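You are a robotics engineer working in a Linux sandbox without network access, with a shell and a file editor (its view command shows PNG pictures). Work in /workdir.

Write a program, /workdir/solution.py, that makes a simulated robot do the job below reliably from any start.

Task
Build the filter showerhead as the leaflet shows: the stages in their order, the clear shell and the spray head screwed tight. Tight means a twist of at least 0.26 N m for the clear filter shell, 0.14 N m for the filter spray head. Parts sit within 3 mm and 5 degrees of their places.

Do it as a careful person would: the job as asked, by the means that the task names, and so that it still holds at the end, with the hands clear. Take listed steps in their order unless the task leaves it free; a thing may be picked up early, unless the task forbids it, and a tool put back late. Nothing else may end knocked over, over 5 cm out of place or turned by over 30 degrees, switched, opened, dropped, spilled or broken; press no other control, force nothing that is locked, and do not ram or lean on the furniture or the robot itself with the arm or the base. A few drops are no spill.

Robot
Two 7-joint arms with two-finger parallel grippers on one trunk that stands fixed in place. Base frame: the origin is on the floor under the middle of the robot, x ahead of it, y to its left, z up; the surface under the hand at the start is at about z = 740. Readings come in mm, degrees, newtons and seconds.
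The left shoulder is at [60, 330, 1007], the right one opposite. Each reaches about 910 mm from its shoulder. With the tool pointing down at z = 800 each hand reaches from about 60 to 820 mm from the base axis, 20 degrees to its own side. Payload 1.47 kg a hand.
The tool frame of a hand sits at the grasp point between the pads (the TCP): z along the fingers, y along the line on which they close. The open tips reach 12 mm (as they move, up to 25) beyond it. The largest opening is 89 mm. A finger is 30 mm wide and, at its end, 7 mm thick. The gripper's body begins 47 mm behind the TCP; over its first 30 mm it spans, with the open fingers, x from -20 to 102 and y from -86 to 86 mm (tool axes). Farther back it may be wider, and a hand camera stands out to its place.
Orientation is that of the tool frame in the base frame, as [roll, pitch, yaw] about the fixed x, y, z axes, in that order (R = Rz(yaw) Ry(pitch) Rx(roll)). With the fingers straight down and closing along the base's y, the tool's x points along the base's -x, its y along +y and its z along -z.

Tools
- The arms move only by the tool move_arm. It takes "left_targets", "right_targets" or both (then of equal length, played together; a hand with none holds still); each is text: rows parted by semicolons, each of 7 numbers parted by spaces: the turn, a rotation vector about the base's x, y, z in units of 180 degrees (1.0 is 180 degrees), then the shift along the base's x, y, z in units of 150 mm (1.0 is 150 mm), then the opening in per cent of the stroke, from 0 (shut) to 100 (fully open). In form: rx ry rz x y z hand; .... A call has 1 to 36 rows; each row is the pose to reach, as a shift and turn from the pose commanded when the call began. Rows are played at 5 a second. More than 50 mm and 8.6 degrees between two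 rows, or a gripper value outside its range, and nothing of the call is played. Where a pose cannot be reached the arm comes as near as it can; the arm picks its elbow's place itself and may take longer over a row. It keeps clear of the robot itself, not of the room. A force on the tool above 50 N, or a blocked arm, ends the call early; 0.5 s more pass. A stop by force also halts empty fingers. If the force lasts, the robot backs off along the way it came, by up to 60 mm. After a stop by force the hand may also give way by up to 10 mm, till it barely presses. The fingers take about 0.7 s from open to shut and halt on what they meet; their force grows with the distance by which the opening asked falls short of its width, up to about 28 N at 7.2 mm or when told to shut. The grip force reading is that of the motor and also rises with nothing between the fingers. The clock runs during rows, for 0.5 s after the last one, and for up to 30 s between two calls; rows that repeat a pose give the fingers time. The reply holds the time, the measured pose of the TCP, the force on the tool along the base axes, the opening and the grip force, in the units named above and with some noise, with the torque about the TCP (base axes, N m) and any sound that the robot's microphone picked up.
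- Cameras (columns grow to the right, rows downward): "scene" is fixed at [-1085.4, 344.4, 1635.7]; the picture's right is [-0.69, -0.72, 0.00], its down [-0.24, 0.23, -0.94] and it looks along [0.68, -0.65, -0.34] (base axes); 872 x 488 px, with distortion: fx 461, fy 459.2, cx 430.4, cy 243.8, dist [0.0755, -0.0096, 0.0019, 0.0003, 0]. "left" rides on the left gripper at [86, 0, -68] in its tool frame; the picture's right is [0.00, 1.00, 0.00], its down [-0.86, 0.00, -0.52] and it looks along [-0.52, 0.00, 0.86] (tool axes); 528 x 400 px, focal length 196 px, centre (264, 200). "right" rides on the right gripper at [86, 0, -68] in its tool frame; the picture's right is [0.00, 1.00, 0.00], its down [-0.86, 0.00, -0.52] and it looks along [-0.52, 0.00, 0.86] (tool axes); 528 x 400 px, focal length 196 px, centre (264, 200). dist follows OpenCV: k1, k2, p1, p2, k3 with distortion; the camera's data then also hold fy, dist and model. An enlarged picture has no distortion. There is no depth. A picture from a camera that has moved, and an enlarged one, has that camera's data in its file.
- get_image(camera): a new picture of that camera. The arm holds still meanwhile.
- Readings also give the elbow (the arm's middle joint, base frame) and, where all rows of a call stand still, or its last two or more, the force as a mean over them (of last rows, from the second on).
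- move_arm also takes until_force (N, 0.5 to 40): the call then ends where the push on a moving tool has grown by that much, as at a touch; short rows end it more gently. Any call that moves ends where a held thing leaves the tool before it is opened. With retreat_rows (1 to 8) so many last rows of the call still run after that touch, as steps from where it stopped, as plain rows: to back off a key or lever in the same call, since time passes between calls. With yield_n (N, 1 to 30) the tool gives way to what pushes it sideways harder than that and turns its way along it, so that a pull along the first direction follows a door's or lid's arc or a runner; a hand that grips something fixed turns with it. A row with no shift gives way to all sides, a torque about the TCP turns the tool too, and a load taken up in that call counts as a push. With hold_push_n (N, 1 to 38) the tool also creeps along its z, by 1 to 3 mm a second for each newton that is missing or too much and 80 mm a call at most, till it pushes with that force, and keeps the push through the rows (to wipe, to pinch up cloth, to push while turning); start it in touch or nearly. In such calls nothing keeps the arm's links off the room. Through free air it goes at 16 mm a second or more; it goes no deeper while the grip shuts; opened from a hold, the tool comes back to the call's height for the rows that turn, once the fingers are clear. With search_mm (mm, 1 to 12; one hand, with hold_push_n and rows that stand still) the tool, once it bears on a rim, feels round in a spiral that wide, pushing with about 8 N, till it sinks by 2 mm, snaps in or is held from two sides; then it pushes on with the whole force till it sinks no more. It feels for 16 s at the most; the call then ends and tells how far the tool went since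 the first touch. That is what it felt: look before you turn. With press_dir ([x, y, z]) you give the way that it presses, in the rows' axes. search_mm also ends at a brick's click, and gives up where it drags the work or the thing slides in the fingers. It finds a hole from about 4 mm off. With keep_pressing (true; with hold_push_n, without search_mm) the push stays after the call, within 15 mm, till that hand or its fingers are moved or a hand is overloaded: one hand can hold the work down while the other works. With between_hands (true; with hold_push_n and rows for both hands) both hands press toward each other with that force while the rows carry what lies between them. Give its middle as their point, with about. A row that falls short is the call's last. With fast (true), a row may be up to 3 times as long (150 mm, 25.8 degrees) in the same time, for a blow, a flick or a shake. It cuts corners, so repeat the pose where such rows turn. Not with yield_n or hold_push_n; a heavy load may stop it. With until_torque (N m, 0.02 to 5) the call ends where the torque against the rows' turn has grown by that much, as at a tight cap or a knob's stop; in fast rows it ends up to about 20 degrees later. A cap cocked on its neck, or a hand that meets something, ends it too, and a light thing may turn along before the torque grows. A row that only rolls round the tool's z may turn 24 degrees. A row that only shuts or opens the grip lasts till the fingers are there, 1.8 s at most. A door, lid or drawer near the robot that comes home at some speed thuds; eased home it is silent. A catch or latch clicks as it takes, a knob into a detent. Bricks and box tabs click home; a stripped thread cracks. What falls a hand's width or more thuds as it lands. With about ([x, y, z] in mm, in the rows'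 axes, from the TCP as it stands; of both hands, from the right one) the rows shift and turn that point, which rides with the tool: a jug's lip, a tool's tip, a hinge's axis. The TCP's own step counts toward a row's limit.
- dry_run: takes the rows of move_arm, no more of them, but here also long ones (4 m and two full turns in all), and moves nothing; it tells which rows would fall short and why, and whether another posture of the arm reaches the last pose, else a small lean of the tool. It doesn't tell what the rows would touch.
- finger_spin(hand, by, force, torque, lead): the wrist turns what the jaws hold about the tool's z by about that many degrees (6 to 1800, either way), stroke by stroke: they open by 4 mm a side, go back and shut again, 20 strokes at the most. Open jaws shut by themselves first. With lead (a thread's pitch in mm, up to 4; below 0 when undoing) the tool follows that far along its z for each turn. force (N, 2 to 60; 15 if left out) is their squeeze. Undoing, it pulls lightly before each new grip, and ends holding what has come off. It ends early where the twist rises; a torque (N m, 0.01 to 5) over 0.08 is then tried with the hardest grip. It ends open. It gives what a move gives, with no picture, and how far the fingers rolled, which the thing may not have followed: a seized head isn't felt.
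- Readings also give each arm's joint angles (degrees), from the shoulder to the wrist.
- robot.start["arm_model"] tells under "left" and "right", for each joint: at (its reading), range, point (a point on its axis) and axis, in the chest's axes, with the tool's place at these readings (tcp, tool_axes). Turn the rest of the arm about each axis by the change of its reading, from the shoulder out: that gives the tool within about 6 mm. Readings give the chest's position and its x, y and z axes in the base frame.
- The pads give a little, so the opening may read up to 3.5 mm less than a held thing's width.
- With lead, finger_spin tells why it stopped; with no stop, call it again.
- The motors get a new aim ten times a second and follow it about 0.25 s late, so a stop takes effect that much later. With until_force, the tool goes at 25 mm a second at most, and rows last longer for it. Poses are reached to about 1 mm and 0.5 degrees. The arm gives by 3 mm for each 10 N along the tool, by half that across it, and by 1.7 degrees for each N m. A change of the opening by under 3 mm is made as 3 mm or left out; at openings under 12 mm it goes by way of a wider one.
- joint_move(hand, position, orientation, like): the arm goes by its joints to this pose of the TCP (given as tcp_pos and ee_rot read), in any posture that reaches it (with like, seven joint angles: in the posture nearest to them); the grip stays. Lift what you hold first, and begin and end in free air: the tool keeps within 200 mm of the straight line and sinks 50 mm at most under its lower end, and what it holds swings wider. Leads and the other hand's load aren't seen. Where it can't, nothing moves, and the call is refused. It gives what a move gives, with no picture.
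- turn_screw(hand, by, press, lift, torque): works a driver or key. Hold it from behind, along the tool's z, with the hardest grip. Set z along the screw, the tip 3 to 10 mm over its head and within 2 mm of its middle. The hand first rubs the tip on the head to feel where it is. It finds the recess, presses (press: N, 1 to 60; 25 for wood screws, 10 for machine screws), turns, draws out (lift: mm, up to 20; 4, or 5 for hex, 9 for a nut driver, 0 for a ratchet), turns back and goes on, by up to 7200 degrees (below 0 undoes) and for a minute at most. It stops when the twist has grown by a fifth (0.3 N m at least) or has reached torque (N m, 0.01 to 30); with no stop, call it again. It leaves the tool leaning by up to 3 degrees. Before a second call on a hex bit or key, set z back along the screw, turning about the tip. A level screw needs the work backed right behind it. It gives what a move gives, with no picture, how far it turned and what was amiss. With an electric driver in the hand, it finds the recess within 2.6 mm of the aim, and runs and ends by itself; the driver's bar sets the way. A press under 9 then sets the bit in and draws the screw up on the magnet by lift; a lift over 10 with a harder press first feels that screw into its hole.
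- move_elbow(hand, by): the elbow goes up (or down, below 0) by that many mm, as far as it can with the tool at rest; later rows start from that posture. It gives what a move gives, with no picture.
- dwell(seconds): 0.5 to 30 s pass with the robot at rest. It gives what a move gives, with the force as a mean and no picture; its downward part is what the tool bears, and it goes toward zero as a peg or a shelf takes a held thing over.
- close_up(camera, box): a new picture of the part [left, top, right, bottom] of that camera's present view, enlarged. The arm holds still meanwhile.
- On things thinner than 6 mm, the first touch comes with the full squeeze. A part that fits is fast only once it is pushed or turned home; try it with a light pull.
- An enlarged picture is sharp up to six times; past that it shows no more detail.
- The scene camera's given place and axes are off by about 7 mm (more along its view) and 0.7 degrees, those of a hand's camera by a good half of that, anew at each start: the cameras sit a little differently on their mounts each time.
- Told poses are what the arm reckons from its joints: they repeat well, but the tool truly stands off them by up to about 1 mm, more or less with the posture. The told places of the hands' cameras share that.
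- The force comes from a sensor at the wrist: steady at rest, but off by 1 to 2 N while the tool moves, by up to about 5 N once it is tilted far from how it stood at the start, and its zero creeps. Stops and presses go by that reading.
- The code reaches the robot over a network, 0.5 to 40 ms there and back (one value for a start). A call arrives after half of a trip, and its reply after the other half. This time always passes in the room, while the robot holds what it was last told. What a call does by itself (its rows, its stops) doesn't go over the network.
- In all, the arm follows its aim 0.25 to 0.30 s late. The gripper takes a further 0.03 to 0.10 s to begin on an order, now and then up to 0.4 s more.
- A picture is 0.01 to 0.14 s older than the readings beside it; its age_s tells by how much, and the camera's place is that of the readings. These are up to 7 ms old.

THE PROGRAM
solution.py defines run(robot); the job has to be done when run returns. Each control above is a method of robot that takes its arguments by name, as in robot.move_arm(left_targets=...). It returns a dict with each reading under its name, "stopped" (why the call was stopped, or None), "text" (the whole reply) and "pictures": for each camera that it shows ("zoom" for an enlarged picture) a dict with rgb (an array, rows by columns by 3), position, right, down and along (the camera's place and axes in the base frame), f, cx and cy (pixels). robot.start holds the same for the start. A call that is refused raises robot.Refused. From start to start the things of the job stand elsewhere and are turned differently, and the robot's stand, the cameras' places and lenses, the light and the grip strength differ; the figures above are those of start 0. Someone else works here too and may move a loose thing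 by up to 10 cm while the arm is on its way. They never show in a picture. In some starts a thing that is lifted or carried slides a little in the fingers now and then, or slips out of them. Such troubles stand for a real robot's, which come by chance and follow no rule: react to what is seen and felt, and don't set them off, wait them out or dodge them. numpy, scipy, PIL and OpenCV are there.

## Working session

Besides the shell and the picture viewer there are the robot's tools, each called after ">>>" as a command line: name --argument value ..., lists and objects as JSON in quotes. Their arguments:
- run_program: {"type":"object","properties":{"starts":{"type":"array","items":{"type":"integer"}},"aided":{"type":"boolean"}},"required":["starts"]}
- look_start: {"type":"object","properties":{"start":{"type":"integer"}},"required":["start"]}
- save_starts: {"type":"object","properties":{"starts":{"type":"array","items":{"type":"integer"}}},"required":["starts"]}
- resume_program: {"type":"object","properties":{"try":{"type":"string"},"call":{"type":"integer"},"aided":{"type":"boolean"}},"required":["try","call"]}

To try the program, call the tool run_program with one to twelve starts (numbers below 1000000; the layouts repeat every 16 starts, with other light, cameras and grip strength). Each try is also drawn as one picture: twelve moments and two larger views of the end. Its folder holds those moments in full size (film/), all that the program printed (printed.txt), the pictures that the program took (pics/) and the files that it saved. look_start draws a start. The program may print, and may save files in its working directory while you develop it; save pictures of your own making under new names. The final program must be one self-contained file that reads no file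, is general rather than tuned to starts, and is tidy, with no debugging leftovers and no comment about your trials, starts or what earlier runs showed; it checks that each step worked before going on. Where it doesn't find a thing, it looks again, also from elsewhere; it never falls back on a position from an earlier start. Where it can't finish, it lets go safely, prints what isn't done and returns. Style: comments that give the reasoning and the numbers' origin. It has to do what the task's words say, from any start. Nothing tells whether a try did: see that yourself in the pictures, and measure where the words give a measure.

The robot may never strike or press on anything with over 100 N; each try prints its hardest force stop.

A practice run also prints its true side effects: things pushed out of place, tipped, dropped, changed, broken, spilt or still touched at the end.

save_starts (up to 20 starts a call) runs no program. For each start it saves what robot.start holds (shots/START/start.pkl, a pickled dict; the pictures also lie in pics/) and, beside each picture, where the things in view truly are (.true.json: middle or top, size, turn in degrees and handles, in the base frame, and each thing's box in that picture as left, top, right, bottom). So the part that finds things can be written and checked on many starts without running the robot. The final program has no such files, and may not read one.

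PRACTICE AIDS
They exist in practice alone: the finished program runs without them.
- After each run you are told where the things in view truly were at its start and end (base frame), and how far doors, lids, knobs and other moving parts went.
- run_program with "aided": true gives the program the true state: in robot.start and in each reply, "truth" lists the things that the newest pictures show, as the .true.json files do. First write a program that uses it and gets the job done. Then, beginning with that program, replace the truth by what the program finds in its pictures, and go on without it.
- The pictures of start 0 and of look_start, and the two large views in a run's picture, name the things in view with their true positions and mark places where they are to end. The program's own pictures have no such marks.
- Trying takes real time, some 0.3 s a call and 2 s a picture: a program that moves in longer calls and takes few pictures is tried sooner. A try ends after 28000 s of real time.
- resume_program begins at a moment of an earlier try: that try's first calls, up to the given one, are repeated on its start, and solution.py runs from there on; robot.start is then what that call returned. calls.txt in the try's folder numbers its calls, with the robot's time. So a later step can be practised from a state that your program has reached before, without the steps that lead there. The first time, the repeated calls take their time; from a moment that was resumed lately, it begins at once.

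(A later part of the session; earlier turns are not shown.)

```bash
cd /workdir && ls dev dev/src && wc -l dev/src/*.py && cat dev/build.sh
```

```text
dev:
_all.py
_res.py
a.png
attrs.py
b.png
build.sh
cams.py
ed.py
exp.sh
exp1.py
exp10.py
exp11.py
exp12.py
exp13.py
exp14.py
exp2.py
exp3.py
exp4.py
exp5.py
exp6.py
exp7.py
exp8.py
exp9.py
expc.py
fit0.py
frames.pkl
l.sh
lg.sh
lib.py
lib0.py
lq.sh
m_left.png
m_right.png
m_scene.png
mo.py
mont.py
mounts.pkl
resume.py
src
src_exp
t1.py
t10.py
t11.py
t12.py
t13.py
t14.py
t15.py
t16.py
t17.py
t18.py
t19.py
t2.py
t3.py
t4.py
t5.py
t6.py
t7.py
t8.py
t9.py
util.py
x0.py
x1.py

dev/src:
10_head.py
20_view.py
30_arm.py
35_parts.py
40_table.py
50_plan.py
55_bench.py
60_job.py
90_dev.py
  126 dev/src/10_head.py
  332 dev/src/20_view.py
  235 dev/src/30_arm.py
   67 dev/src/35_parts.py
  188 dev/src/40_table.py
  108 dev/src/50_plan.py
  263 dev/src/55_bench.py
  274 dev/src/60_job.py
   75 dev/src/90_dev.py
 1668 total
# build.sh [final | extra dev files]
cd /workdir/dev
if [ "$1" = final ]; then cat src/[1-8]*.py | grep -v '#DEV' | python -c "
import sys,re; print(re.sub(r'\n{4,}','\n\n\n',sys.stdin.read()).rstrip())" > ../solution.py
else cat src/*.py "$@" > ../solution.py; fi
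python -m pyflakes ../solution.py 2>/dev/null || python -m py_compile ../solution.py
python attrs.py
```

```bash
cd /workdir && cat dev/src/10_head.py dev/src/20_view.py
```

```text
import collections
import functools
import itertools

import cv2
import numpy as np
from scipy.ndimage import gaussian_filter1d
from scipy.optimize import least_squares
from scipy.spatial.transform import Rotation

AHEAD, LEFT, UP = np.eye(3)


class Failure(Exception):
    """A step can't be completed."""


# ------------------------------------------------------------------ geometry

def norm(v):
    return np.linalg.norm(v, axis=-1)


def unit(v):
    return v / np.maximum(norm(v), 1e-12)[..., None]


def level(degrees):
    """The level unit vector at this angle from the base's x."""
    t = np.radians(degrees)
    return np.stack([np.cos(t), np.sin(t), 0 * t], -1)


def bearing(v):
    return np.degrees(np.arctan2(v[1], v[0]))


def wrap(angle, period=360.0):
    return (angle + period / 2) % period - period / 2


def turn(vector):
    """The matrix of a rotation vector in degrees."""
    return Rotation.from_rotvec(vector, degrees=True).as_matrix()


def turn_of(matrix):
    return Rotation.from_matrix(matrix).as_rotvec(degrees=True)


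def angle(a, b):
    return np.degrees(np.arctan2(norm(np.cross(a, b)), a @ b))


def slant(hand):
    """How far the fingers are from pointing straight down."""
    return angle(hand.axes[:, 2], -UP)


def swing(a, b):
    """The smallest rotation, as a vector, that takes direction a to a nearby direction b."""
    return unit(np.cross(a, b)) * angle(a, b)


def basis(axis, across=None):
    """Axes with z along axis and y toward across; if that is left out, y is level."""
    if across is None:
        across = LEFT if abs(axis[2]) > 0.995 else np.cross(UP, axis)
    x = unit(np.cross(across, axis))
    return np.array([x, np.cross(axis, x), axis]).T


def tool(heading, lean=0.0):
    """The tool's axes with the fingers down and the camera looking along heading.
    A positive lean swings the fingers forward, which lowers the camera."""
    return turn(UP * heading) @ turn([0, -lean, 0]) @ np.diag([-1.0, 1.0, -1.0])


def grid(span, step, u=AHEAD, v=LEFT):
    """Shifts up to span along the directions u and v."""
    k = np.arange(-int(span / step), int(span / step) + 1) * step
    return (k[:, None, None] * u + k[None, :, None] * v).reshape(-1, 3)


class Pose:
    """Where a round part is: the middle of its lower end, and its axis."""

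    def __init__(self, foot, axis=UP, quality=0.0):
        self.foot, self.axis, self.quality = np.array(foot, float), unit(np.array(axis, float)), quality

    def at(self, height):
        return self.foot + self.axis * height

    def shifted(self, by):
        return Pose(self.foot + by, self.axis, self.quality)

    def turned(self, rotation, about):
        return Pose(about + turn(rotation) @ (self.foot - about), turn(rotation) @ self.axis, self.quality)

    def __repr__(self):  #DEV
        return f"{np.round(self.foot, 1)} ax{np.round(self.axis, 3)} q{self.quality:.2f}"  #DEV


class Frame:
    """A place and axes: those of a hand's tool, of the board or of the leaflet."""

    def __init__(self, origin, axes):
        self.origin, self.axes = np.array(origin, float), axes

    def shifted(self, by):
        return Frame(self.origin + by, self.axes)

    def turned(self, rotation, about):
        return Frame(about + turn(rotation) @ (self.origin - about), turn(rotation) @ self.axes)

    def world(self, thing):
        """Points or a pose, from this frame to the base frame."""
        if isinstance(thing, Pose):
            return Pose(self.world(thing.foot), self.axes @ thing.axis, thing.quality)
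        return self.origin + thing @ self.axes.T

    def local(self, thing):
        """Points or a pose, from the base frame to this one."""
        return Frame(-self.origin @ self.axes, self.axes.T).world(thing)


# -------------------------------------------------------------------- shapes

class Shape:
    """A turned part. profile: (radius, height) corners, anticlockwise round its half section.
    creases: corners that show as a line even where they aren't on the silhouette.
    blind: corners (with the side that follows each) that don't show reliably."""

    def __init__(self, profile, creases=(), blind=()):
        self.profile, self.creases, self.blind = np.array(profile, float), creases, blind
        self.radius, self.height = self.profile.max(0)
        section = np.zeros((1300, 320), np.uint8)  # 0.1 mm cells, from 2 mm under the foot
        cv2.fillPoly(section, [np.round(self.profile * 10 + [0, 20]).astype(np.int32)], 1)
        self.section = cv2.erode(section, np.ones((3, 3)))
        self.clouds = {}

    def cloud(self, pose, step=3.0):
        """Points on the surface, at most step apart."""
        if step not in self.clouds:
            rings = np.concatenate([np.linspace(a, b, int(norm(b - a) / step) + 1, endpoint=False)
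                                    for a, b in zip(self.profile, np.roll(self.profile, -1, 0))])
            self.clouds[step] = np.concatenate([
                level(np.linspace(0, 360, int(2 * np.pi * r / step) + 1, endpoint=False)) * r + UP * z
                for r, z in rings if r > 0])
        return Frame(pose.foot, basis(pose.axis)).world(self.clouds[step])

    def hides(self, pose, points, eye):
        """Which of the points lie behind this part's material, seen from eye."""
        steps = np.r_[np.arange(0.5, 10, 0.5), np.arange(10, 150, 2.5)]
        q = points[:, None] + unit(eye - points)[:, None] * steps[:, None] - pose.foot
        z = q @ pose.axis
        r = np.sqrt(np.maximum((q * q).sum(-1) - z * z, 0))
        return self.section[np.clip(z * 10 + 20.5, 0, 1299).astype(int),
                            np.minimum(r * 10 + 0.5, 319).astype(int)].any(1)

    def outline(self, pose, eye, step=1.2):
        """Points and tangents of the edges seen from eye."""
        eye_z = (eye - pose.foot) @ pose.axis
        toward = eye - pose.at(eye_z)
        sides = np.roll(self.profile, -1, 0) - self.profile
        normals = unit(sides[:, ::-1] * [1, -1])
        # A side faces the eye at the azimuth t where a cos t + b > 0.
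        a = normals[:, 0] * norm(toward)
        b = normals[:, 1] * (eye_z - self.profile[:, 1]) - normals[:, 0] * self.profile[:, 0]
        rows = []  # radius, height, azimuth, then the tangent: outward, around, along
        for i, (r, z) in enumerate(self.profile):
            if i in self.blind:
                continue
            t = np.linspace(0, 2 * np.pi, int(2 * np.pi * r / step), endpoint=False)
            before, after = (a[j] * np.cos(t) + b[j] > 0 for j in (i - 1, i))
            convex = sides[i - 1, 0] * sides[i, 1] > sides[i - 1, 1] * sides[i, 0]
            shows = ((before != after) & convex) | (before & after & (i in self.creases))
            rows += [(r, z, azimuth, 0, 1, 0) for azimuth in t[shows]]
            if abs(b[i]) < abs(a[i]):
                count = int(norm(sides[i]) / step)
                rows += [(*(self.profile[i] + sides[i] * (k + 0.5) / count), way * np.arccos(-b[i] / a[i]),
                          sides[i, 0], 0, sides[i, 1]) for way in (1, -1) for k in range(count)]
        r, z, t, outward, around, along = np.array(rows).T[..., None]
        radial = np.cos(t) * unit(toward) + np.sin(t) * np.cross(pose.axis, unit(toward))
        points = pose.foot + radial * r + pose.axis * z
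        tangents = unit(radial * outward + np.cross(pose.axis, radial) * around + pose.axis * along)
        seen = ~self.hides(pose, points, eye)
        return points[seen], tangents[seen]


class Stack:
    """Parts on one axis, to be fitted as one shape. It stands on the base's foot."""

    def __init__(self, parts):
        self.parts = parts
        self.radius = max(part.shape.radius for part in parts)
        self.height = max(part.seat + part.shape.height for part in parts)

    def outline(self, pose, eye, step):
        """As a Shape's, less what the parts hide of each other."""
        placed = [(part.shape, Pose(pose.at(part.seat), pose.axis)) for part in self.parts]
        points, tangents = (np.concatenate(column) for column in zip(*(shape.outline(at, eye, step) for shape, at in placed)))
        seen = ~np.any([shape.hides(at, points, eye) for shape, at in placed], 0)
        return points[seen], tangents[seen]


# The kit's dimensions, measured on the parts in calibrated close-ups.
BASE = Shape([(0, 0), (13, 0), (13, 16), (26, 16), (29, 19.5), (29, 30), (24.9, 30), (24.9, 43.2), (24, 44),
              (6, 44), (6, 119), (4, 122), (0, 122)], creases=(11,), blind=(1, 2))
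SEAL = Shape([(25.8, 0), (28, 0), (28.9, 1), (29, 3), (28.3, 4), (25.3, 4.2)], creases=(5,))
SCREEN = Shape([(7.4, 0), (21.8, 0), (22.35, 0.5), (22.35, 3.4), (21.8, 4), (7.4, 4), (6.4, 2)], creases=(5,), blind=(0, 6))
STAGE = Shape([(7.8, 0), (21.7, 0), (22.5, 1), (22.5, 13), (21.7, 14), (7.8, 14), (6.4, 12.2), (6.4, 1.8)],
              creases=(5, 6))
SHELL = Shape([(0, 0), (26, 0), (29.5, 0), (29.5, 16), (27, 20), (27, 88), (23.5, 94.5), (10.4, 97), (10.4, 111),
               (0, 111)])
RESTRICTOR = Shape([(0, 0), (6, 0), (6.75, 1), (6.8, 17), (6, 18), (0, 18)])
HEAD = Shape([(0, 0), (15, 0), (15, 23), (10, 27), (10, 30), (14, 39), (29, 52.7), (29, 62.8), (27.5, 65), (26, 65),
              (0, 65)], creases=(9,))

# What has a colour of its own on the parts whose chrome mirrors the board.
BASE_BOSS = Shape([(0, 38), (24.9, 38), (24.9, 44), (0, 44)])
HEAD_FACE = Shape([(0, 64), (26, 64), (26, 65), (0, 65)])

SOCKET_FLATS = 27.6  # across the flats of the hexagonal socket in the board's block


# ------------------------------------------------------------------ pictures

SURE = 0.5  # the quality from which a fit counts: true fits reach 0.7 to 0.9, false ones about 0.3


def disc(radius):
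    return cv2.getStructuringElement(cv2.MORPH_ELLIPSE, (2 * int(radius) + 1,) * 2)


def tint(colours):
    """Logarithms of red over green, of blue over green and of the brightness. Light and camera
    only add to these, so they drop out of the difference between two things in one picture."""
    logs = np.log(colours + 8)
    return np.stack([logs[..., 0] - logs[..., 1], logs[..., 2] - logs[..., 1], logs.mean(-1)], -1)


class View:
    """A picture of a hand's camera, with the camera's place corrected by the calibration."""

    def __init__(self, picture, arm):
        self.rgb = picture["rgb"].astype(np.float32)
        self.focal, self.middle = picture["f"], np.array([picture["cx"], picture["cy"]])
        self.told = Frame(picture["position"] - arm.offset,
                          np.array([picture["right"], picture["down"], picture["along"]]).T)
        self.hand, self.opening = arm.hand, arm.opening
        self.remount(arm.mount_error)

    def remount(self, error):
        """error: the camera's shift and turn on its mount, in its own axes."""
        self.eye, self.axes = self.told.world(error[:3]), self.told.axes @ turn(error[3:])

    def project(self, points):
        q = (points - self.eye) @ self.axes
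        return self.middle + self.focal * q[..., :2] / np.maximum(q[..., 2:], 1)

    def grain(self, point):
        """The millimetres that one pixel covers at the point."""
        return (point - self.eye) @ self.axes[:, 2] / self.focal

    def pixels(self, places):
        """Interpolated colours; places has two or more leading dimensions' worth of (column, row)."""
        q = (places - 0.5).astype(np.float32).reshape(-1, places.shape[-2], 2)
        colours = cv2.remap(self.rgb, q, None, cv2.INTER_LINEAR, borderMode=cv2.BORDER_REPLICATE)
        return colours.reshape(*places.shape[:-1], 3)

    def colours(self, points):
        return self.pixels(self.project(points))

    def on_level(self, place, height):
        """The point at this height that shows at a place in the picture."""
        ray = self.axes @ np.r_[(place - self.middle) / self.focal, 1]
        return self.eye + ray * (height - self.eye[2]) / min(ray[2], -0.05)

    def covers(self, points):
        places = self.project(points)
        return ((places > 4) & (places < np.array(self.rgb.shape[1::-1]) - 4)).all(-1)

    def silhouette(self, shape, pose, keep=None):
        """1 in the pixels that the part would fill, 0 in the others. keep picks the points of it that count."""
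        points = shape.cloud(pose, 1.5)
        columns, rows = self.project(points[self.covers(points) & (keep(points) if keep else True)]).astype(int).T
        mask = np.zeros(self.rgb.shape[:2], np.uint8)
        mask[rows, columns] = 1
        return cv2.morphologyEx(mask, cv2.MORPH_CLOSE, disc(1 + 1.5 / self.grain(pose.foot)))

    def shows(self, points):
        """Which points are inside the picture and not behind the camera's own hand."""
        return self.covers(points) & ~behind_hand(self.hand, self.opening, self.eye, points)

    def contrast(self, points, across):
        """0 to 1: how clearly the colour changes between points - across and points + across.
        Dividing by the root of the brightness evens out the sensor's grain."""
        a, b = self.colours(points + across), self.colours(points - across)
        step = norm(a - b) / np.sqrt((a + b).mean(-1) / 2 + 10)
        return step / (step + 1.5)

    def edges(self, points, tangents, reach):
        """Seeks the edge within reach (mm) of each point of an outline. Returns the directions
        across the outline, how far along them the edge lies, and a weight for its clearness."""
        across = unit(np.cross(tangents, points - self.eye))
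        places = self.project(points)
        along = unit(self.project(points + tangents * 0.01) - places)
        normal = along[:, ::-1] * [-1, 1]
        scale = ((self.project(points + across * 0.01) - places) * normal).sum(1) * 100
        width = int(np.ceil(reach * np.median(abs(scale)))) + 3
        k = np.arange(-width, width + 1)
        line = places[:, None] + normal[:, None] * k[:, None]
        colours = sum(self.pixels(line + along[:, None] * j) for j in range(-2, 3)) / 5
        slope = norm(gaussian_filter1d(colours, 1.0, axis=1, order=1))
        clear = slope / np.sqrt(gaussian_filter1d(colours.mean(2), 3, axis=1) + 10)
        peak = np.pad((slope[:, 1:-1] >= slope[:, :-2]) & (slope[:, 1:-1] > slope[:, 2:]), ((0, 0), (1, 1)))
        merit = peak * clear / (clear + 0.5) * np.exp(-(k / scale[:, None] / reach) ** 2)
        i, j = np.arange(len(points)), np.clip(merit.argmax(1), 1, 2 * width - 1)
        a, b, c = slope[i, j - 1], slope[i, j], slope[i, j + 1]
        found = merit.max(1) > 0
        offsets = found * (k[j] + 0.5 * (a - c) / np.minimum(a - 2 * b + c, -1e-6)) / scale
        return across, offsets, found * clear[i, j] ** 2 / (clear[i, j] ** 2 + 0.25 ** 2)


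def clearest(poses):
    return max(poses, key=lambda pose: pose.quality)


def search(shape, view, poses, shifts, blur=0.8, keep=None):
    """Each pose at that of the shifts where its outline shows most clearly, the clearest first."""
    found = []
    for pose in poses:
        points, tangents = shape.outline(pose, view.eye, shape.radius / 10)
        used = view.shows(points) & (keep(points) if keep else True)
        if used.sum() > 10:
            across = unit(np.cross(tangents, points - view.eye))[used] * blur
            places = points[used] + shifts[:, None]
            # Speckles differ in all directions, an edge only across itself.
            merit = (view.contrast(places, across) - 0.5 * view.contrast(places, tangents[used] * blur)).mean(1)
            found.append(Pose(pose.foot + shifts[merit.argmax()], pose.axis, merit.max()))
    return sorted(found, key=lambda pose: -pose.quality)


def fit(shape, view, pose, slack, tilt, keep=None):
    """Moves the pose till the part's outline lies on the picture's edges. slack (mm along the
    base's axes) and tilt (degrees) say how far off the given pose may be; keep picks the points
    of the outline to use. The result's quality is the share of the outline that lies on an edge."""
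    start, middle, grain = pose, shape.height / 2, view.grain(pose.foot)
    stiffness = 1 / np.r_[slack, [tilt] * 3]
    for reach in np.maximum([2.0, 1.4, 1.0, 0.7, 0.5, 0.5], 2.5 * grain):
        points, tangents = shape.outline(pose, view.eye, min(1.2, shape.radius / 12))
        used = view.shows(points) & (keep(points) if keep else True)
        if used.sum() < 20:
            return Pose(pose.foot, pose.axis)
        across, offsets, weights = view.edges(points[used], tangents[used], reach)
        slopes = np.c_[across, np.radians(np.cross(points[used] - pose.at(middle), across))]
        moved = np.r_[pose.at(middle) - start.at(middle), swing(start.axis, pose.axis)]
        change = np.zeros(6)
        for _ in range(5):  # Cauchy weights: edges of shadows and neighbours lose their pull
            w = weights / (1 + ((offsets - slopes @ change) / (reach / 4)) ** 2) / 0.6 ** 2
            change = np.linalg.solve(slopes.T * w @ slopes + np.diag(stiffness ** 2),
                                     slopes.T * w @ offsets - stiffness ** 2 * moved)
        axis = turn(change[3:]) @ pose.axis
        on_edge = abs(offsets - slopes @ change) < max(0.25, 0.8 * grain)
        pose = Pose(pose.at(middle) + change[:3] - axis * middle, axis, (weights * on_edge).mean())
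    return pose


def find_frame(views, outline, guess, span, swivel, steps):
    """Where a big thing stands, within span (mm) and swivel (degrees) of the guess; None if it doesn't
    show. outline: points of its edge in its own frame, the directions to the edge's lighter side,
    and the colour channel in which that side is lighter. steps: those of the search, coarse to fine."""
    points, normals, channel = outline
    for step in steps:
        shifts, best = grid(span, step), None
        turns = int(np.ceil(np.radians(swivel) * norm(points).max() / step))
        for yaw in np.linspace(-swivel, swivel, 2 * turns + 1):
            frame, rise, seen = guess.turned(UP * yaw, guess.origin), [], []
            for view in views:
                light, dark = (frame.world(points + normals * way * max(step, 2)) + shifts[:, None] for way in (1, -1))
                seen.append(view.covers(light))
                rise.append(np.log((view.colours(light) + 8) / (view.colours(dark) + 8))[..., channel])
            rise, seen = np.hstack(rise), np.hstack(seen)
            merit = (np.tanh(2 * rise) * seen).sum(1)
            i = merit.argmax()
            if best is None or merit[i] > best[0]:
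                best = merit[i], frame.shifted(shifts[i]), rise[i][seen[i]]
        guess, span, swivel = best[1], 1.6 * step, 2 * swivel / turns
    log('   frame', guess.origin, round(bearing(guess.axes[:, 0]), 2), len(best[2]), (best[2] > 0.15).mean().round(2))  #DEV
    return guess if (best[2] > 0.15).sum() > 0.55 * max(len(best[2]), len(points)) else None


def rectangle(middle, u, v, half_u, half_v):
    """Points along a rectangle's sides, short of the corners, and their outward normals."""
    t = np.linspace(-0.9, 0.9, 16)[:, None]
    sides = [(way * a * half_a + t * b * half_b, way * a + 0 * t) for way in (1, -1)
             for a, b, half_a, half_b in ((u, v, half_u, half_v), (v, u, half_v, half_u))]
    points, normals = (np.concatenate(column) for column in zip(*sides))
    return middle + points, normals


def hexagon(yaw, flats, count=10):
    """Points along a level hexagon's sides (a corner lies at yaw), and their outward normals."""
    normals = np.repeat(level(yaw + 30 + 60 * np.arange(6)), count, 0)
    along = np.tile(np.linspace(-0.23, 0.23, count) * flats, 6)[:, None]
    return normals * flats / 2 + np.cross(UP, normals) * along, normals


def find_socket(view, guess, yaw, span):
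    """The middle of the empty socket's rim, sought within span of guess; None where it doesn't show.
    Its size in the picture tells how far away it is."""
    points, normals = hexagon(yaw, SOCKET_FLATS, 6)
    places = guess + grid(span, 0.6)
    outside, inside = (np.log(view.colours(places[:, None] + points + normals * way).mean(2) + 10)
                       for way in (0.9, -0.9))
    middle, flats = places[np.clip(outside - inside, -0.2, 0.2).mean(1).argmax()], SOCKET_FLATS
    for reach in np.maximum([1.2, 0.8, 0.5], 2 * view.grain(middle)):
        points, normals = hexagon(yaw, flats)
        across, offsets, weights = view.edges(middle + points, np.cross(UP, normals), reach)
        slopes = np.c_[across[:, :2], np.radians(np.cross(points, across)[:, 2]), (across * normals).sum(1) / 2]
        change = np.zeros(4)
        for _ in range(5):
            w = weights / (1 + ((offsets - slopes @ change) / (reach / 5)) ** 2)
            change = np.linalg.solve(slopes.T * w @ slopes + 1e-3 * np.eye(4), slopes.T * w @ offsets)
        middle, yaw, flats = middle + [*change[:2], 0], yaw + change[2], flats + change[3]
    on_edge = (abs(offsets - slopes @ change) < reach / 3) & (weights > 0.3) & view.shows(middle + points)
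    return view.eye + (middle - view.eye) * SOCKET_FLATS / flats if on_edge.mean() > 0.7 else None


def trace_seal(sights, poses):
    """The pose, near one of these, that lays the seal's middle line deepest inside the red pixels.
    sights: for each picture its view, its red pixels and the test of what isn't hidden in it."""
    depths = [cv2.GaussianBlur(red, (0, 0), 2 / view.grain(poses[0].foot)) for view, red, _ in sights]

    def rated(pose):
        points, values = Frame(pose.foot, basis(pose.axis)).world(level(np.arange(0, 360, 10)) * 27.1 + UP * 2), [0]
        for (view, _, keep), depth in zip(sights, depths):
            values += list(depth[tuple(view.project(points[view.shows(points) & keep(points)]).astype(int).T[::-1])])
        return Pose(pose.foot, pose.axis, np.mean(values) / 0.75)  # that much is left of a 4.5 mm band in the blur

    best = clearest(map(rated, poses))
    for step in (2, 2, 2, 1, 1, 0.5, 0.5):
        best = clearest(rated(best.turned(tilt, best.foot).shifted(UP * z))
                        for tilt in grid(2 * step, 2 * step) for z in (-step, 0, step))
    return best


def find_flat(view, base):
    """The direction that a flat of the base's hexagonal foot faces. The flange hides the foot,
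    but the six rows of holes in the tube stand over its flats."""
    directions = level(90 + np.arange(-48, 48, 0.5)) @ basis(base.axis, view.eye - base.foot).T
    points = base.at(np.arange(50, 108, 0.25)[:, None])[:, None] + directions * 6
    brightness = tint(view.colours(points))[view.covers(points).all(1), :, 2]
    holes = np.maximum(gaussian_filter1d(brightness, 10, axis=0) - brightness, 0).mean(0)
    return directions[30:-30][gaussian_filter1d(holes, 14)[30:-30].argmax()]
```

```bash
cd /workdir && sh dev/build.sh && cat dev/src/30_arm.py dev/src/35_parts.py
```

```text
unknown attrs: []
unused: [] []
# ----------------------------------------------------------------- the robot

STROKE = 88.8
# A hand's camera in its tool frame; the axes are right, down and along.
CAMERA = Frame([86.5, 0.5, -67.0], np.array([[0, 1, 0], [-0.8565, 0, -0.5162], [-0.5162, 0, 0.8565]]).T)
FRONT_BOXES = 7  # so many of hand_boxes lie in front of the camera


def tip(opening):
    """How far the fingertips reach beyond the TCP: they swing on links of 55 mm,
    from 12 mm when open to 25 mm at most."""
    return np.sqrt(55 ** 2 - (opening / 2 - 8.9) ** 2) - 30


def hand_boxes(opening):
    """The hand as boxes (lowest and highest corner) in the tool frame."""
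    y, z = opening / 2, tip(opening)
    finger = [((-16, y, z - 42), (16, y + 7, z)),  # pad
              ((-8, y + 7, z - 42), (8, y + 13, z - 8)),  # its backing
              ((-15, y + 2, z - 66), (15, y + 24, z - 42))]  # knuckle
    finger += [((a[0], -b[1], a[2]), (b[0], -a[1], b[2])) for a, b in finger]
    return np.array(finger + [((-21, -54, -80), (21, 54, -47)),  # palm
                              ((-8, -y - 44, -95), (8, y + 44, -47)),  # outer links
                              ((-61, -59, -150), (41, 59, -76)),  # body
                              ((67, -25, -108), (108, 25, -56)),  # camera
                              ((30, -12, -138), (93, 12, -88)),  # its strut
                              ((-55, -55, -340), (55, 55, -150))], float)  # wrist


@functools.lru_cache(maxsize=None)
def hand_cloud(opening):
    """Points on the hand's surface in the tool frame: 3 mm apart on the fingers, 7 mm elsewhere."""
    faces = []
    for low, high in hand_boxes(opening):
        ticks = [np.linspace(a, b, int((b - a) / (3 if high[2] > 0 else 7)) + 2) for a, b in zip(low, high)]
        points = np.stack(np.meshgrid(*ticks), -1).reshape(-1, 3)
        faces.append(points[((points == low) | (points == high)).any(1)])
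    return np.concatenate(faces)


def behind_hand(hand, opening, eye, points):
    """Which points the hand hides from its own camera at eye."""
    eye, rays = hand.local(eye), (points - eye) @ hand.axes + 1e-9
    hidden = np.zeros(points.shape[:-1], bool)
    for box in hand_boxes(opening)[:FRONT_BOXES]:
        low, high = (box[0] - eye) / rays, (box[1] - eye) / rays
        enter, leave = np.minimum(low, high).max(-1), np.maximum(low, high).min(-1)
        hidden |= (enter < leave) & (enter < 1) & (leave > 0)
    return hidden


def viewpoint(point, axes, distance, right=0.0, down=0.0):
    """The hand with these axes whose camera sees the point at this distance,
    so many degrees right of and under the picture's middle."""
    ray = unit(np.r_[np.tan(np.radians([right, down])), 1])
    return Frame(point - axes @ CAMERA.world(ray * distance), axes)


class Arm:
    """One arm with its gripper and camera."""

    def __init__(self, robot, side):
        self.robot, self.side, self.sign = robot, side, 1 if side == "left" else -1
        self.model = {name: np.array(value) for name, value in robot.start["arm_model"][side].items()}
        self.chest = np.array(robot.start["chest position"])
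        self.lens = robot.start["pictures"][side]
        self.mount_error = np.zeros(6)
        self.offset = np.zeros(3)  # of this arm's told places from the frame that both arms share
        self.gap = STROKE  # the opening asked for
        self.part = self.hold = None  # what the hand holds, and its pose in the tool frame
        self.brown = None  # the board's tint in this arm's camera
        self.read(robot.start)

    def read(self, reply):
        position, self.force, self.torque, self.joints = (
            np.array(reply[f"{self.side}_{name}"], float) for name in ("tcp_pos", "wrist_force", "wrist_torque", "joint angles"))
        self.opening = float(reply[self.side + "_opening"])
        self.hand = Frame(position - self.offset,
                          Rotation.from_euler("xyz", reply[self.side + "_ee_rot"], degrees=True).as_matrix())
        self.stopped = reply.get("stopped")
        trace(self, reply)  #DEV

    # -- kinematics

    def forward(self, joints):
        """The hand at these joint angles, and each joint's point and axis."""
        rotation, shift, points, axes = np.eye(3), self.chest, [], []
        turns = turn(self.model["axis"] * (joints - self.model["at"])[:, None])
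        for point, axis, own in zip(self.model["point"], self.model["axis"], turns):
            points.append(rotation @ point + shift)
            axes.append(rotation @ axis)
            rotation, shift = rotation @ own, points[-1] - rotation @ own @ point
        hand = Frame(rotation @ self.model["tcp"] + shift, rotation @ self.model["tool_axes"].T)
        return hand, np.array(points), np.array(axes)

    def winding(self, hand):
        """The hand's heading, counted toward the arm's own side from -30 to 330 degrees:
        that is the last joint's range, so a hand must never turn through -30."""
        return (self.sign * (bearing(hand.axes[:, 1]) - 90) + 30) % 360 - 30

    def posture(self, hand):
        """Joint angles with the elbow up that put the hand there; None where it is out of reach."""
        azimuth = -self.sign * bearing(hand.world(-UP * 250) - self.chest - self.model["point"][0])
        joints = np.array([azimuth, 0, 0, 115, 0, 65, azimuth - 180 + self.winding(hand)])
        freedom = np.array([1, 1, 0.3, 1, 1, 1, 1])
        for _ in range(20):
            now, points, pivots = self.forward(joints)
            error = np.r_[(hand.origin - now.origin) / 5, turn_of(hand.axes @ now.axes.T)]  # 5 mm count as a degree
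            if norm(error) < 0.2:
                return joints
            slopes = np.r_[np.radians(np.cross(pivots, now.origin - points)).T / 5, pivots.T] * freedom
            change = freedom * (slopes.T @ np.linalg.solve(slopes @ slopes.T + 0.002 * np.eye(6), error))
            joints = joints + change * min(1, 25 / abs(change).max())
        return None

    def strain(self, *hands):
        """By how many degrees these poses bring the arm too near to a joint's end, a straight elbow
        or a straight wrist (where it flips over); infinite from 18 on."""
        worst = 0.0
        for hand in hands:
            joints = self.posture(hand)
            if joints is None or not -15 <= self.winding(hand) <= 305:
                return np.inf
            spare = np.minimum(joints - self.model["range"][:, 0], self.model["range"][:, 1] - joints)
            wrist = joints[5] * np.sin(np.radians(max(abs(joints[4]), 90)))  # its least bend as the hand comes upright
            worst = max(worst, *([28, 28, 28, 24, 28, 28, 33] - spare), 48 - joints[3], 30 - wrist)
            if worst > 18:
                return np.inf
        return worst

    def way(self, start, goal, step=40.0):
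        """Poses along the straight way, the hand turning the way that its wrist allows.
        A slanting hand comes upright for the turn, or the wrist might pass through straight."""
        twist = self.sign * (self.winding(goal) - self.winding(start))
        if min(slant(start), slant(goal)) > 20 and abs(twist) > 20:
            middle = Frame((start.origin + goal.origin) / 2, tool(self.sign * self.winding(start) + twist / 2))
            return self.way(start, middle, step) + self.way(middle, goal, step)
        tip_over, by = turn_of(turn(-UP * twist) @ goal.axes @ start.axes.T), goal.origin - start.origin
        count = int(np.ceil(max(norm(by) / step, norm(UP * twist + tip_over) / 7, 1)))
        return [Frame(start.origin + by * s, turn(UP * twist * s) @ turn(tip_over * s) @ start.axes)
                for s in np.arange(1, count + 1) / count]

    def cloud(self):
        """Points on the hand, at its present opening and the one asked for, and on what it holds."""
        other = self.part.shape.cloud(self.hold) if self.part else hand_cloud(round(self.gap))
        return np.r_[hand_cloud(round(self.opening)), other]

    # -- motion

    def play(self, rows, **options):
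        """rows: (turn, shift) from the commanded pose. Tells whether the options ended the call."""
        opening = min(100, self.gap / STROKE * 100)
        text = "; ".join(" ".join(f"{v:.5f}" for v in (*np.divide(rotation, 180), *np.divide(shift, 150), opening))
                         for rotation, shift in rows)
        self.read(self.robot.move_arm(**{self.side + "_targets": text}, **options))
        if self.stopped and not options:
            raise Failure("the arm was stopped on its way: " + self.stopped)
        return bool(self.stopped)

    def shift(self, by, step=40.0, rest=0, **options):
        """A straight move from the commanded pose, step mm a row, then rest rows standing still."""
        count = int(np.clip(np.ceil(norm(by) / step), 1, 36 - rest))
        shares = [(k + 1) / count for k in range(count)] + [1] * rest
        return self.play([(0 * UP, by * share) for share in shares], **options)

    def roll(self, by, step, lead=0.0, **options):
        """Turns an upright hand clockwise, step degrees a row, sinking by lead mm a turn."""
        turns = np.linspace(0, by, int(abs(by) / step) + 2)[1:]
        return self.play([(-UP * t, -UP * lead * t / 360) for t in turns], fast=True, **options)

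    def follow(self, way):
        """Through free air along these poses. Tells whether the hand got to the last."""
        for first in range(0, len(way), 20):  # 20 rows stay under the half turn that a rotation vector can tell
            leg = way[first:first + 20]
            self.play([(turn_of(hand.axes @ self.hand.axes.T), hand.origin - self.hand.origin) for hand in leg + leg[-1:]])
            if norm(leg[-1].origin - self.hand.origin) > 6 or norm(turn_of(leg[-1].axes @ self.hand.axes.T)) > 1.5:
                return False
        return bool(way)

    def settle(self, goal, within=0.4):
        """Moves exactly. A joint sticks till it is about 0.1 degrees off its aim, which leaves the
        tool up to a millimetre off; so the aim is nudged about until the reading is right."""
        if norm(goal.origin - self.hand.origin) > 3 or norm(turn_of(goal.axes @ self.hand.axes.T)) > 3:
            self.follow(self.way(self.hand, goal, 20))
        for attempt in range(6):
            off, twist = goal.origin - self.hand.origin, turn_of(goal.axes @ self.hand.axes.T)
            if max(norm(off), norm(twist)) > 8:
                raise Failure("the arm doesn't reach its aim")
            twist = twist * (norm(twist) > 0.4)
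            if norm(off * [1, 1, 0.4]) < within + 0.04 * attempt and not twist.any():
                break
            nudge = off * (0.5 if norm(off) < 1.5 else 1)
            self.play([(twist, nudge + UP * lift) for lift in (3, 1.5, 0, 0)])

    def lower(self, height, force, step=5.0):
        """Straight down to this height of the TCP, or till something bears the hand; after a
        mere graze it goes on. Returns how far short it ended."""
        before = np.inf
        while height + 0.5 < self.hand.origin[2] < before - 1:
            before = self.hand.origin[2]
            if not self.shift(UP * (height - before), step, rest=1, until_force=force):
                break
        short = self.hand.origin[2] - height
        if short > 2 and not self.stopped:  # the arm has given way and still presses
            self.shift(UP * short, until_force=40)
        return short

    def grip(self, gap):
        self.gap = gap
        self.shift(0 * UP, rest=1)

    def swing_to(self, goal):
        """Goes to a pose by the joints, into the elbow-up posture whatever the present one is."""
        self.read(self.robot.joint_move(
            hand=self.side, position=(goal.origin + self.offset).tolist(), like=self.posture(goal).tolist(),
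            orientation=Rotation.from_matrix(goal.axes).as_euler("xyz", degrees=True).tolist()))

    # -- the camera

    def look(self, point=None, radius=0.0):
        """A picture; given a point, an enlarged one of the ball with this radius round it."""
        if point is None:
            return View(self.robot.get_image(camera=self.side)["pictures"][self.side], self)
        q = CAMERA.local(self.hand.local(point)) - self.mount_error[:3]
        size = np.array(self.lens["rgb"].shape[1::-1])
        middle = np.array([self.lens["cx"], self.lens["cy"]]) + self.lens["f"] * q[:2] / q[2]
        share = np.clip(2 * radius * self.lens["f"] * norm(q) / q[2] ** 2 / size[1], 1 / 6, 1)
        corner = np.clip(middle - size * share / 2, 0, size * (1 - share))
        box = np.round(np.r_[corner, corner + size * share]).astype(int).tolist()
        return View(self.robot.close_up(camera=self.side, box=box)["pictures"]["zoom"], self)

    def look_at(self, shape, pose, spare=14.0):
        return self.look(pose.at(shape.height / 2), max(shape.radius, shape.height / 2) + spare)


# ----------------------------------------------------------------- the parts

def hold(lean, point, height):
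    """A way to hold a part, as its pose in the tool frame: it is upright while the hand leans so,
    and its axis passes through the point at this height over its foot."""
    axis = UP @ tool(0, lean)
    return Pose(np.array(point) - axis * height, axis)


def by_tips(width, lowest, leans):
    """Holds in which the pads reach down to this height over the part's foot. The more the
    hand leans, the nearer to the pads' low corner the part sits, so that they still overlap it."""
    return [hold(lean, (x, 0, tip(width)), lowest + (16 - abs(x)) * np.sin(np.radians(abs(lean))))
            for lean, x in zip(leans, np.clip(np.array(leans) / 2.2, -15, 15))]


def by_wall(depth, lean):
    """Holds of the soft seal, which would fold in a grip across it. The pads' corners pinch its wall
    (26.8 mm from its axis) and reach depth below its middle; a whole edge would pull it straight."""
    t = np.radians(-lean)
    return [hold(lean, (depth / np.sin(t) / 2 - 16, side, tip(4) - depth / np.cos(t) / 2), 2) for side in (26.8, -26.8)]


class Part:
    """A part of the kit.
    width: what the opening reads while it is held.
    seat: the height of its foot over the base's foot, once it is in its place.
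    fall: how far above its seat it may be let go, where the hand can't reach deeper and the tube guides it.
    hue, brightness: its colour (see HUES), and the range of tint()'s third number less the board's.
    speckle: the range of its pattern's strength (see looks_like).
    coloured: the piece of it that has this colour.
    tilts: the angles from upright at which its axis can rest; it is laid out with the first."""
    fall, hue, brightness, speckle, tilts, thread = 0, "grey", (-0.3, 9), (0, 9), (0,), None

    def __init__(self, name, shape, width, holds, **traits):
        self.name, self.shape, self.coloured, self.width, self.holds = name, shape, shape, width, holds
        vars(self).update(traits)


# lead: mm a turn. length: mm from the first touch to the seat. tight: the twist that the task asks for.
Thread = collections.namedtuple("Thread", "lead length tight")
LEANS = (0, -15, 15, -30, 30)
STAGES = {"cotton": dict(speckle=(0, 0.18)), "copper": dict(hue="orange", brightness=(-9, 9)),
          "carbon": dict(brightness=(-9, 0.15)), "mineral": dict(hue="blue", brightness=(-9, 9))}


def kit(stages):
    """The parts in the leaflet's order, given that of the four stages."""
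    def screen(name, seat):
        holds = by_tips(44.7, -2, LEANS) + by_tips(44.7, 0.7, [0])  # the last is for a screen that is off its peg
        return Part(name, SCREEN, 44.7, holds, seat=seat, fall=14, speckle=(0.18, 9))

    shell_holds = [hold(lean, 0 * UP, 80) for lean in LEANS] + [
        hold(lean, 0 * UP, 60 if lean < 0 else 76) for lean in (-80, -70, 80, -60, 70, 60)]
    return [
        Part("base", BASE, 12, [hold(lean, 0 * UP, 90) for lean in LEANS], seat=0, speckle=(0, 0.08), coloured=BASE_BOSS),
        Part("seal", SEAL, 4, by_wall(5.5, -48) + by_wall(5.5, -35), seat=30, fall=20, hue="red", brightness=(-9, 9)),
        screen("lower screen", 44),
        *(Part(name + " stage", STAGE, 44, by_tips(44, 3, LEANS), seat=48 + 14 * k, fall=14, **STAGES[name])
          for k, name in enumerate(stages)),
        screen("upper screen", 104),
        Part("shell", SHELL, 54, shell_holds, seat=34, speckle=(0, 0.08), tilts=(91, 0), thread=Thread(3.0, 9, 0.26)),
        Part("restrictor", RESTRICTOR, 13.4, by_tips(13.4, 10, LEANS + (-45, 45)), seat=138, hue="green", brightness=(-9, 9)),
        Part("spray head", HEAD, 57.6, [hold(lean, UP * 6, 58) for lean in LEANS], seat=136, speckle=(0.07, 0.3),
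             coloured=HEAD_FACE, thread=Thread(1.8, 7, 0.14))]
```

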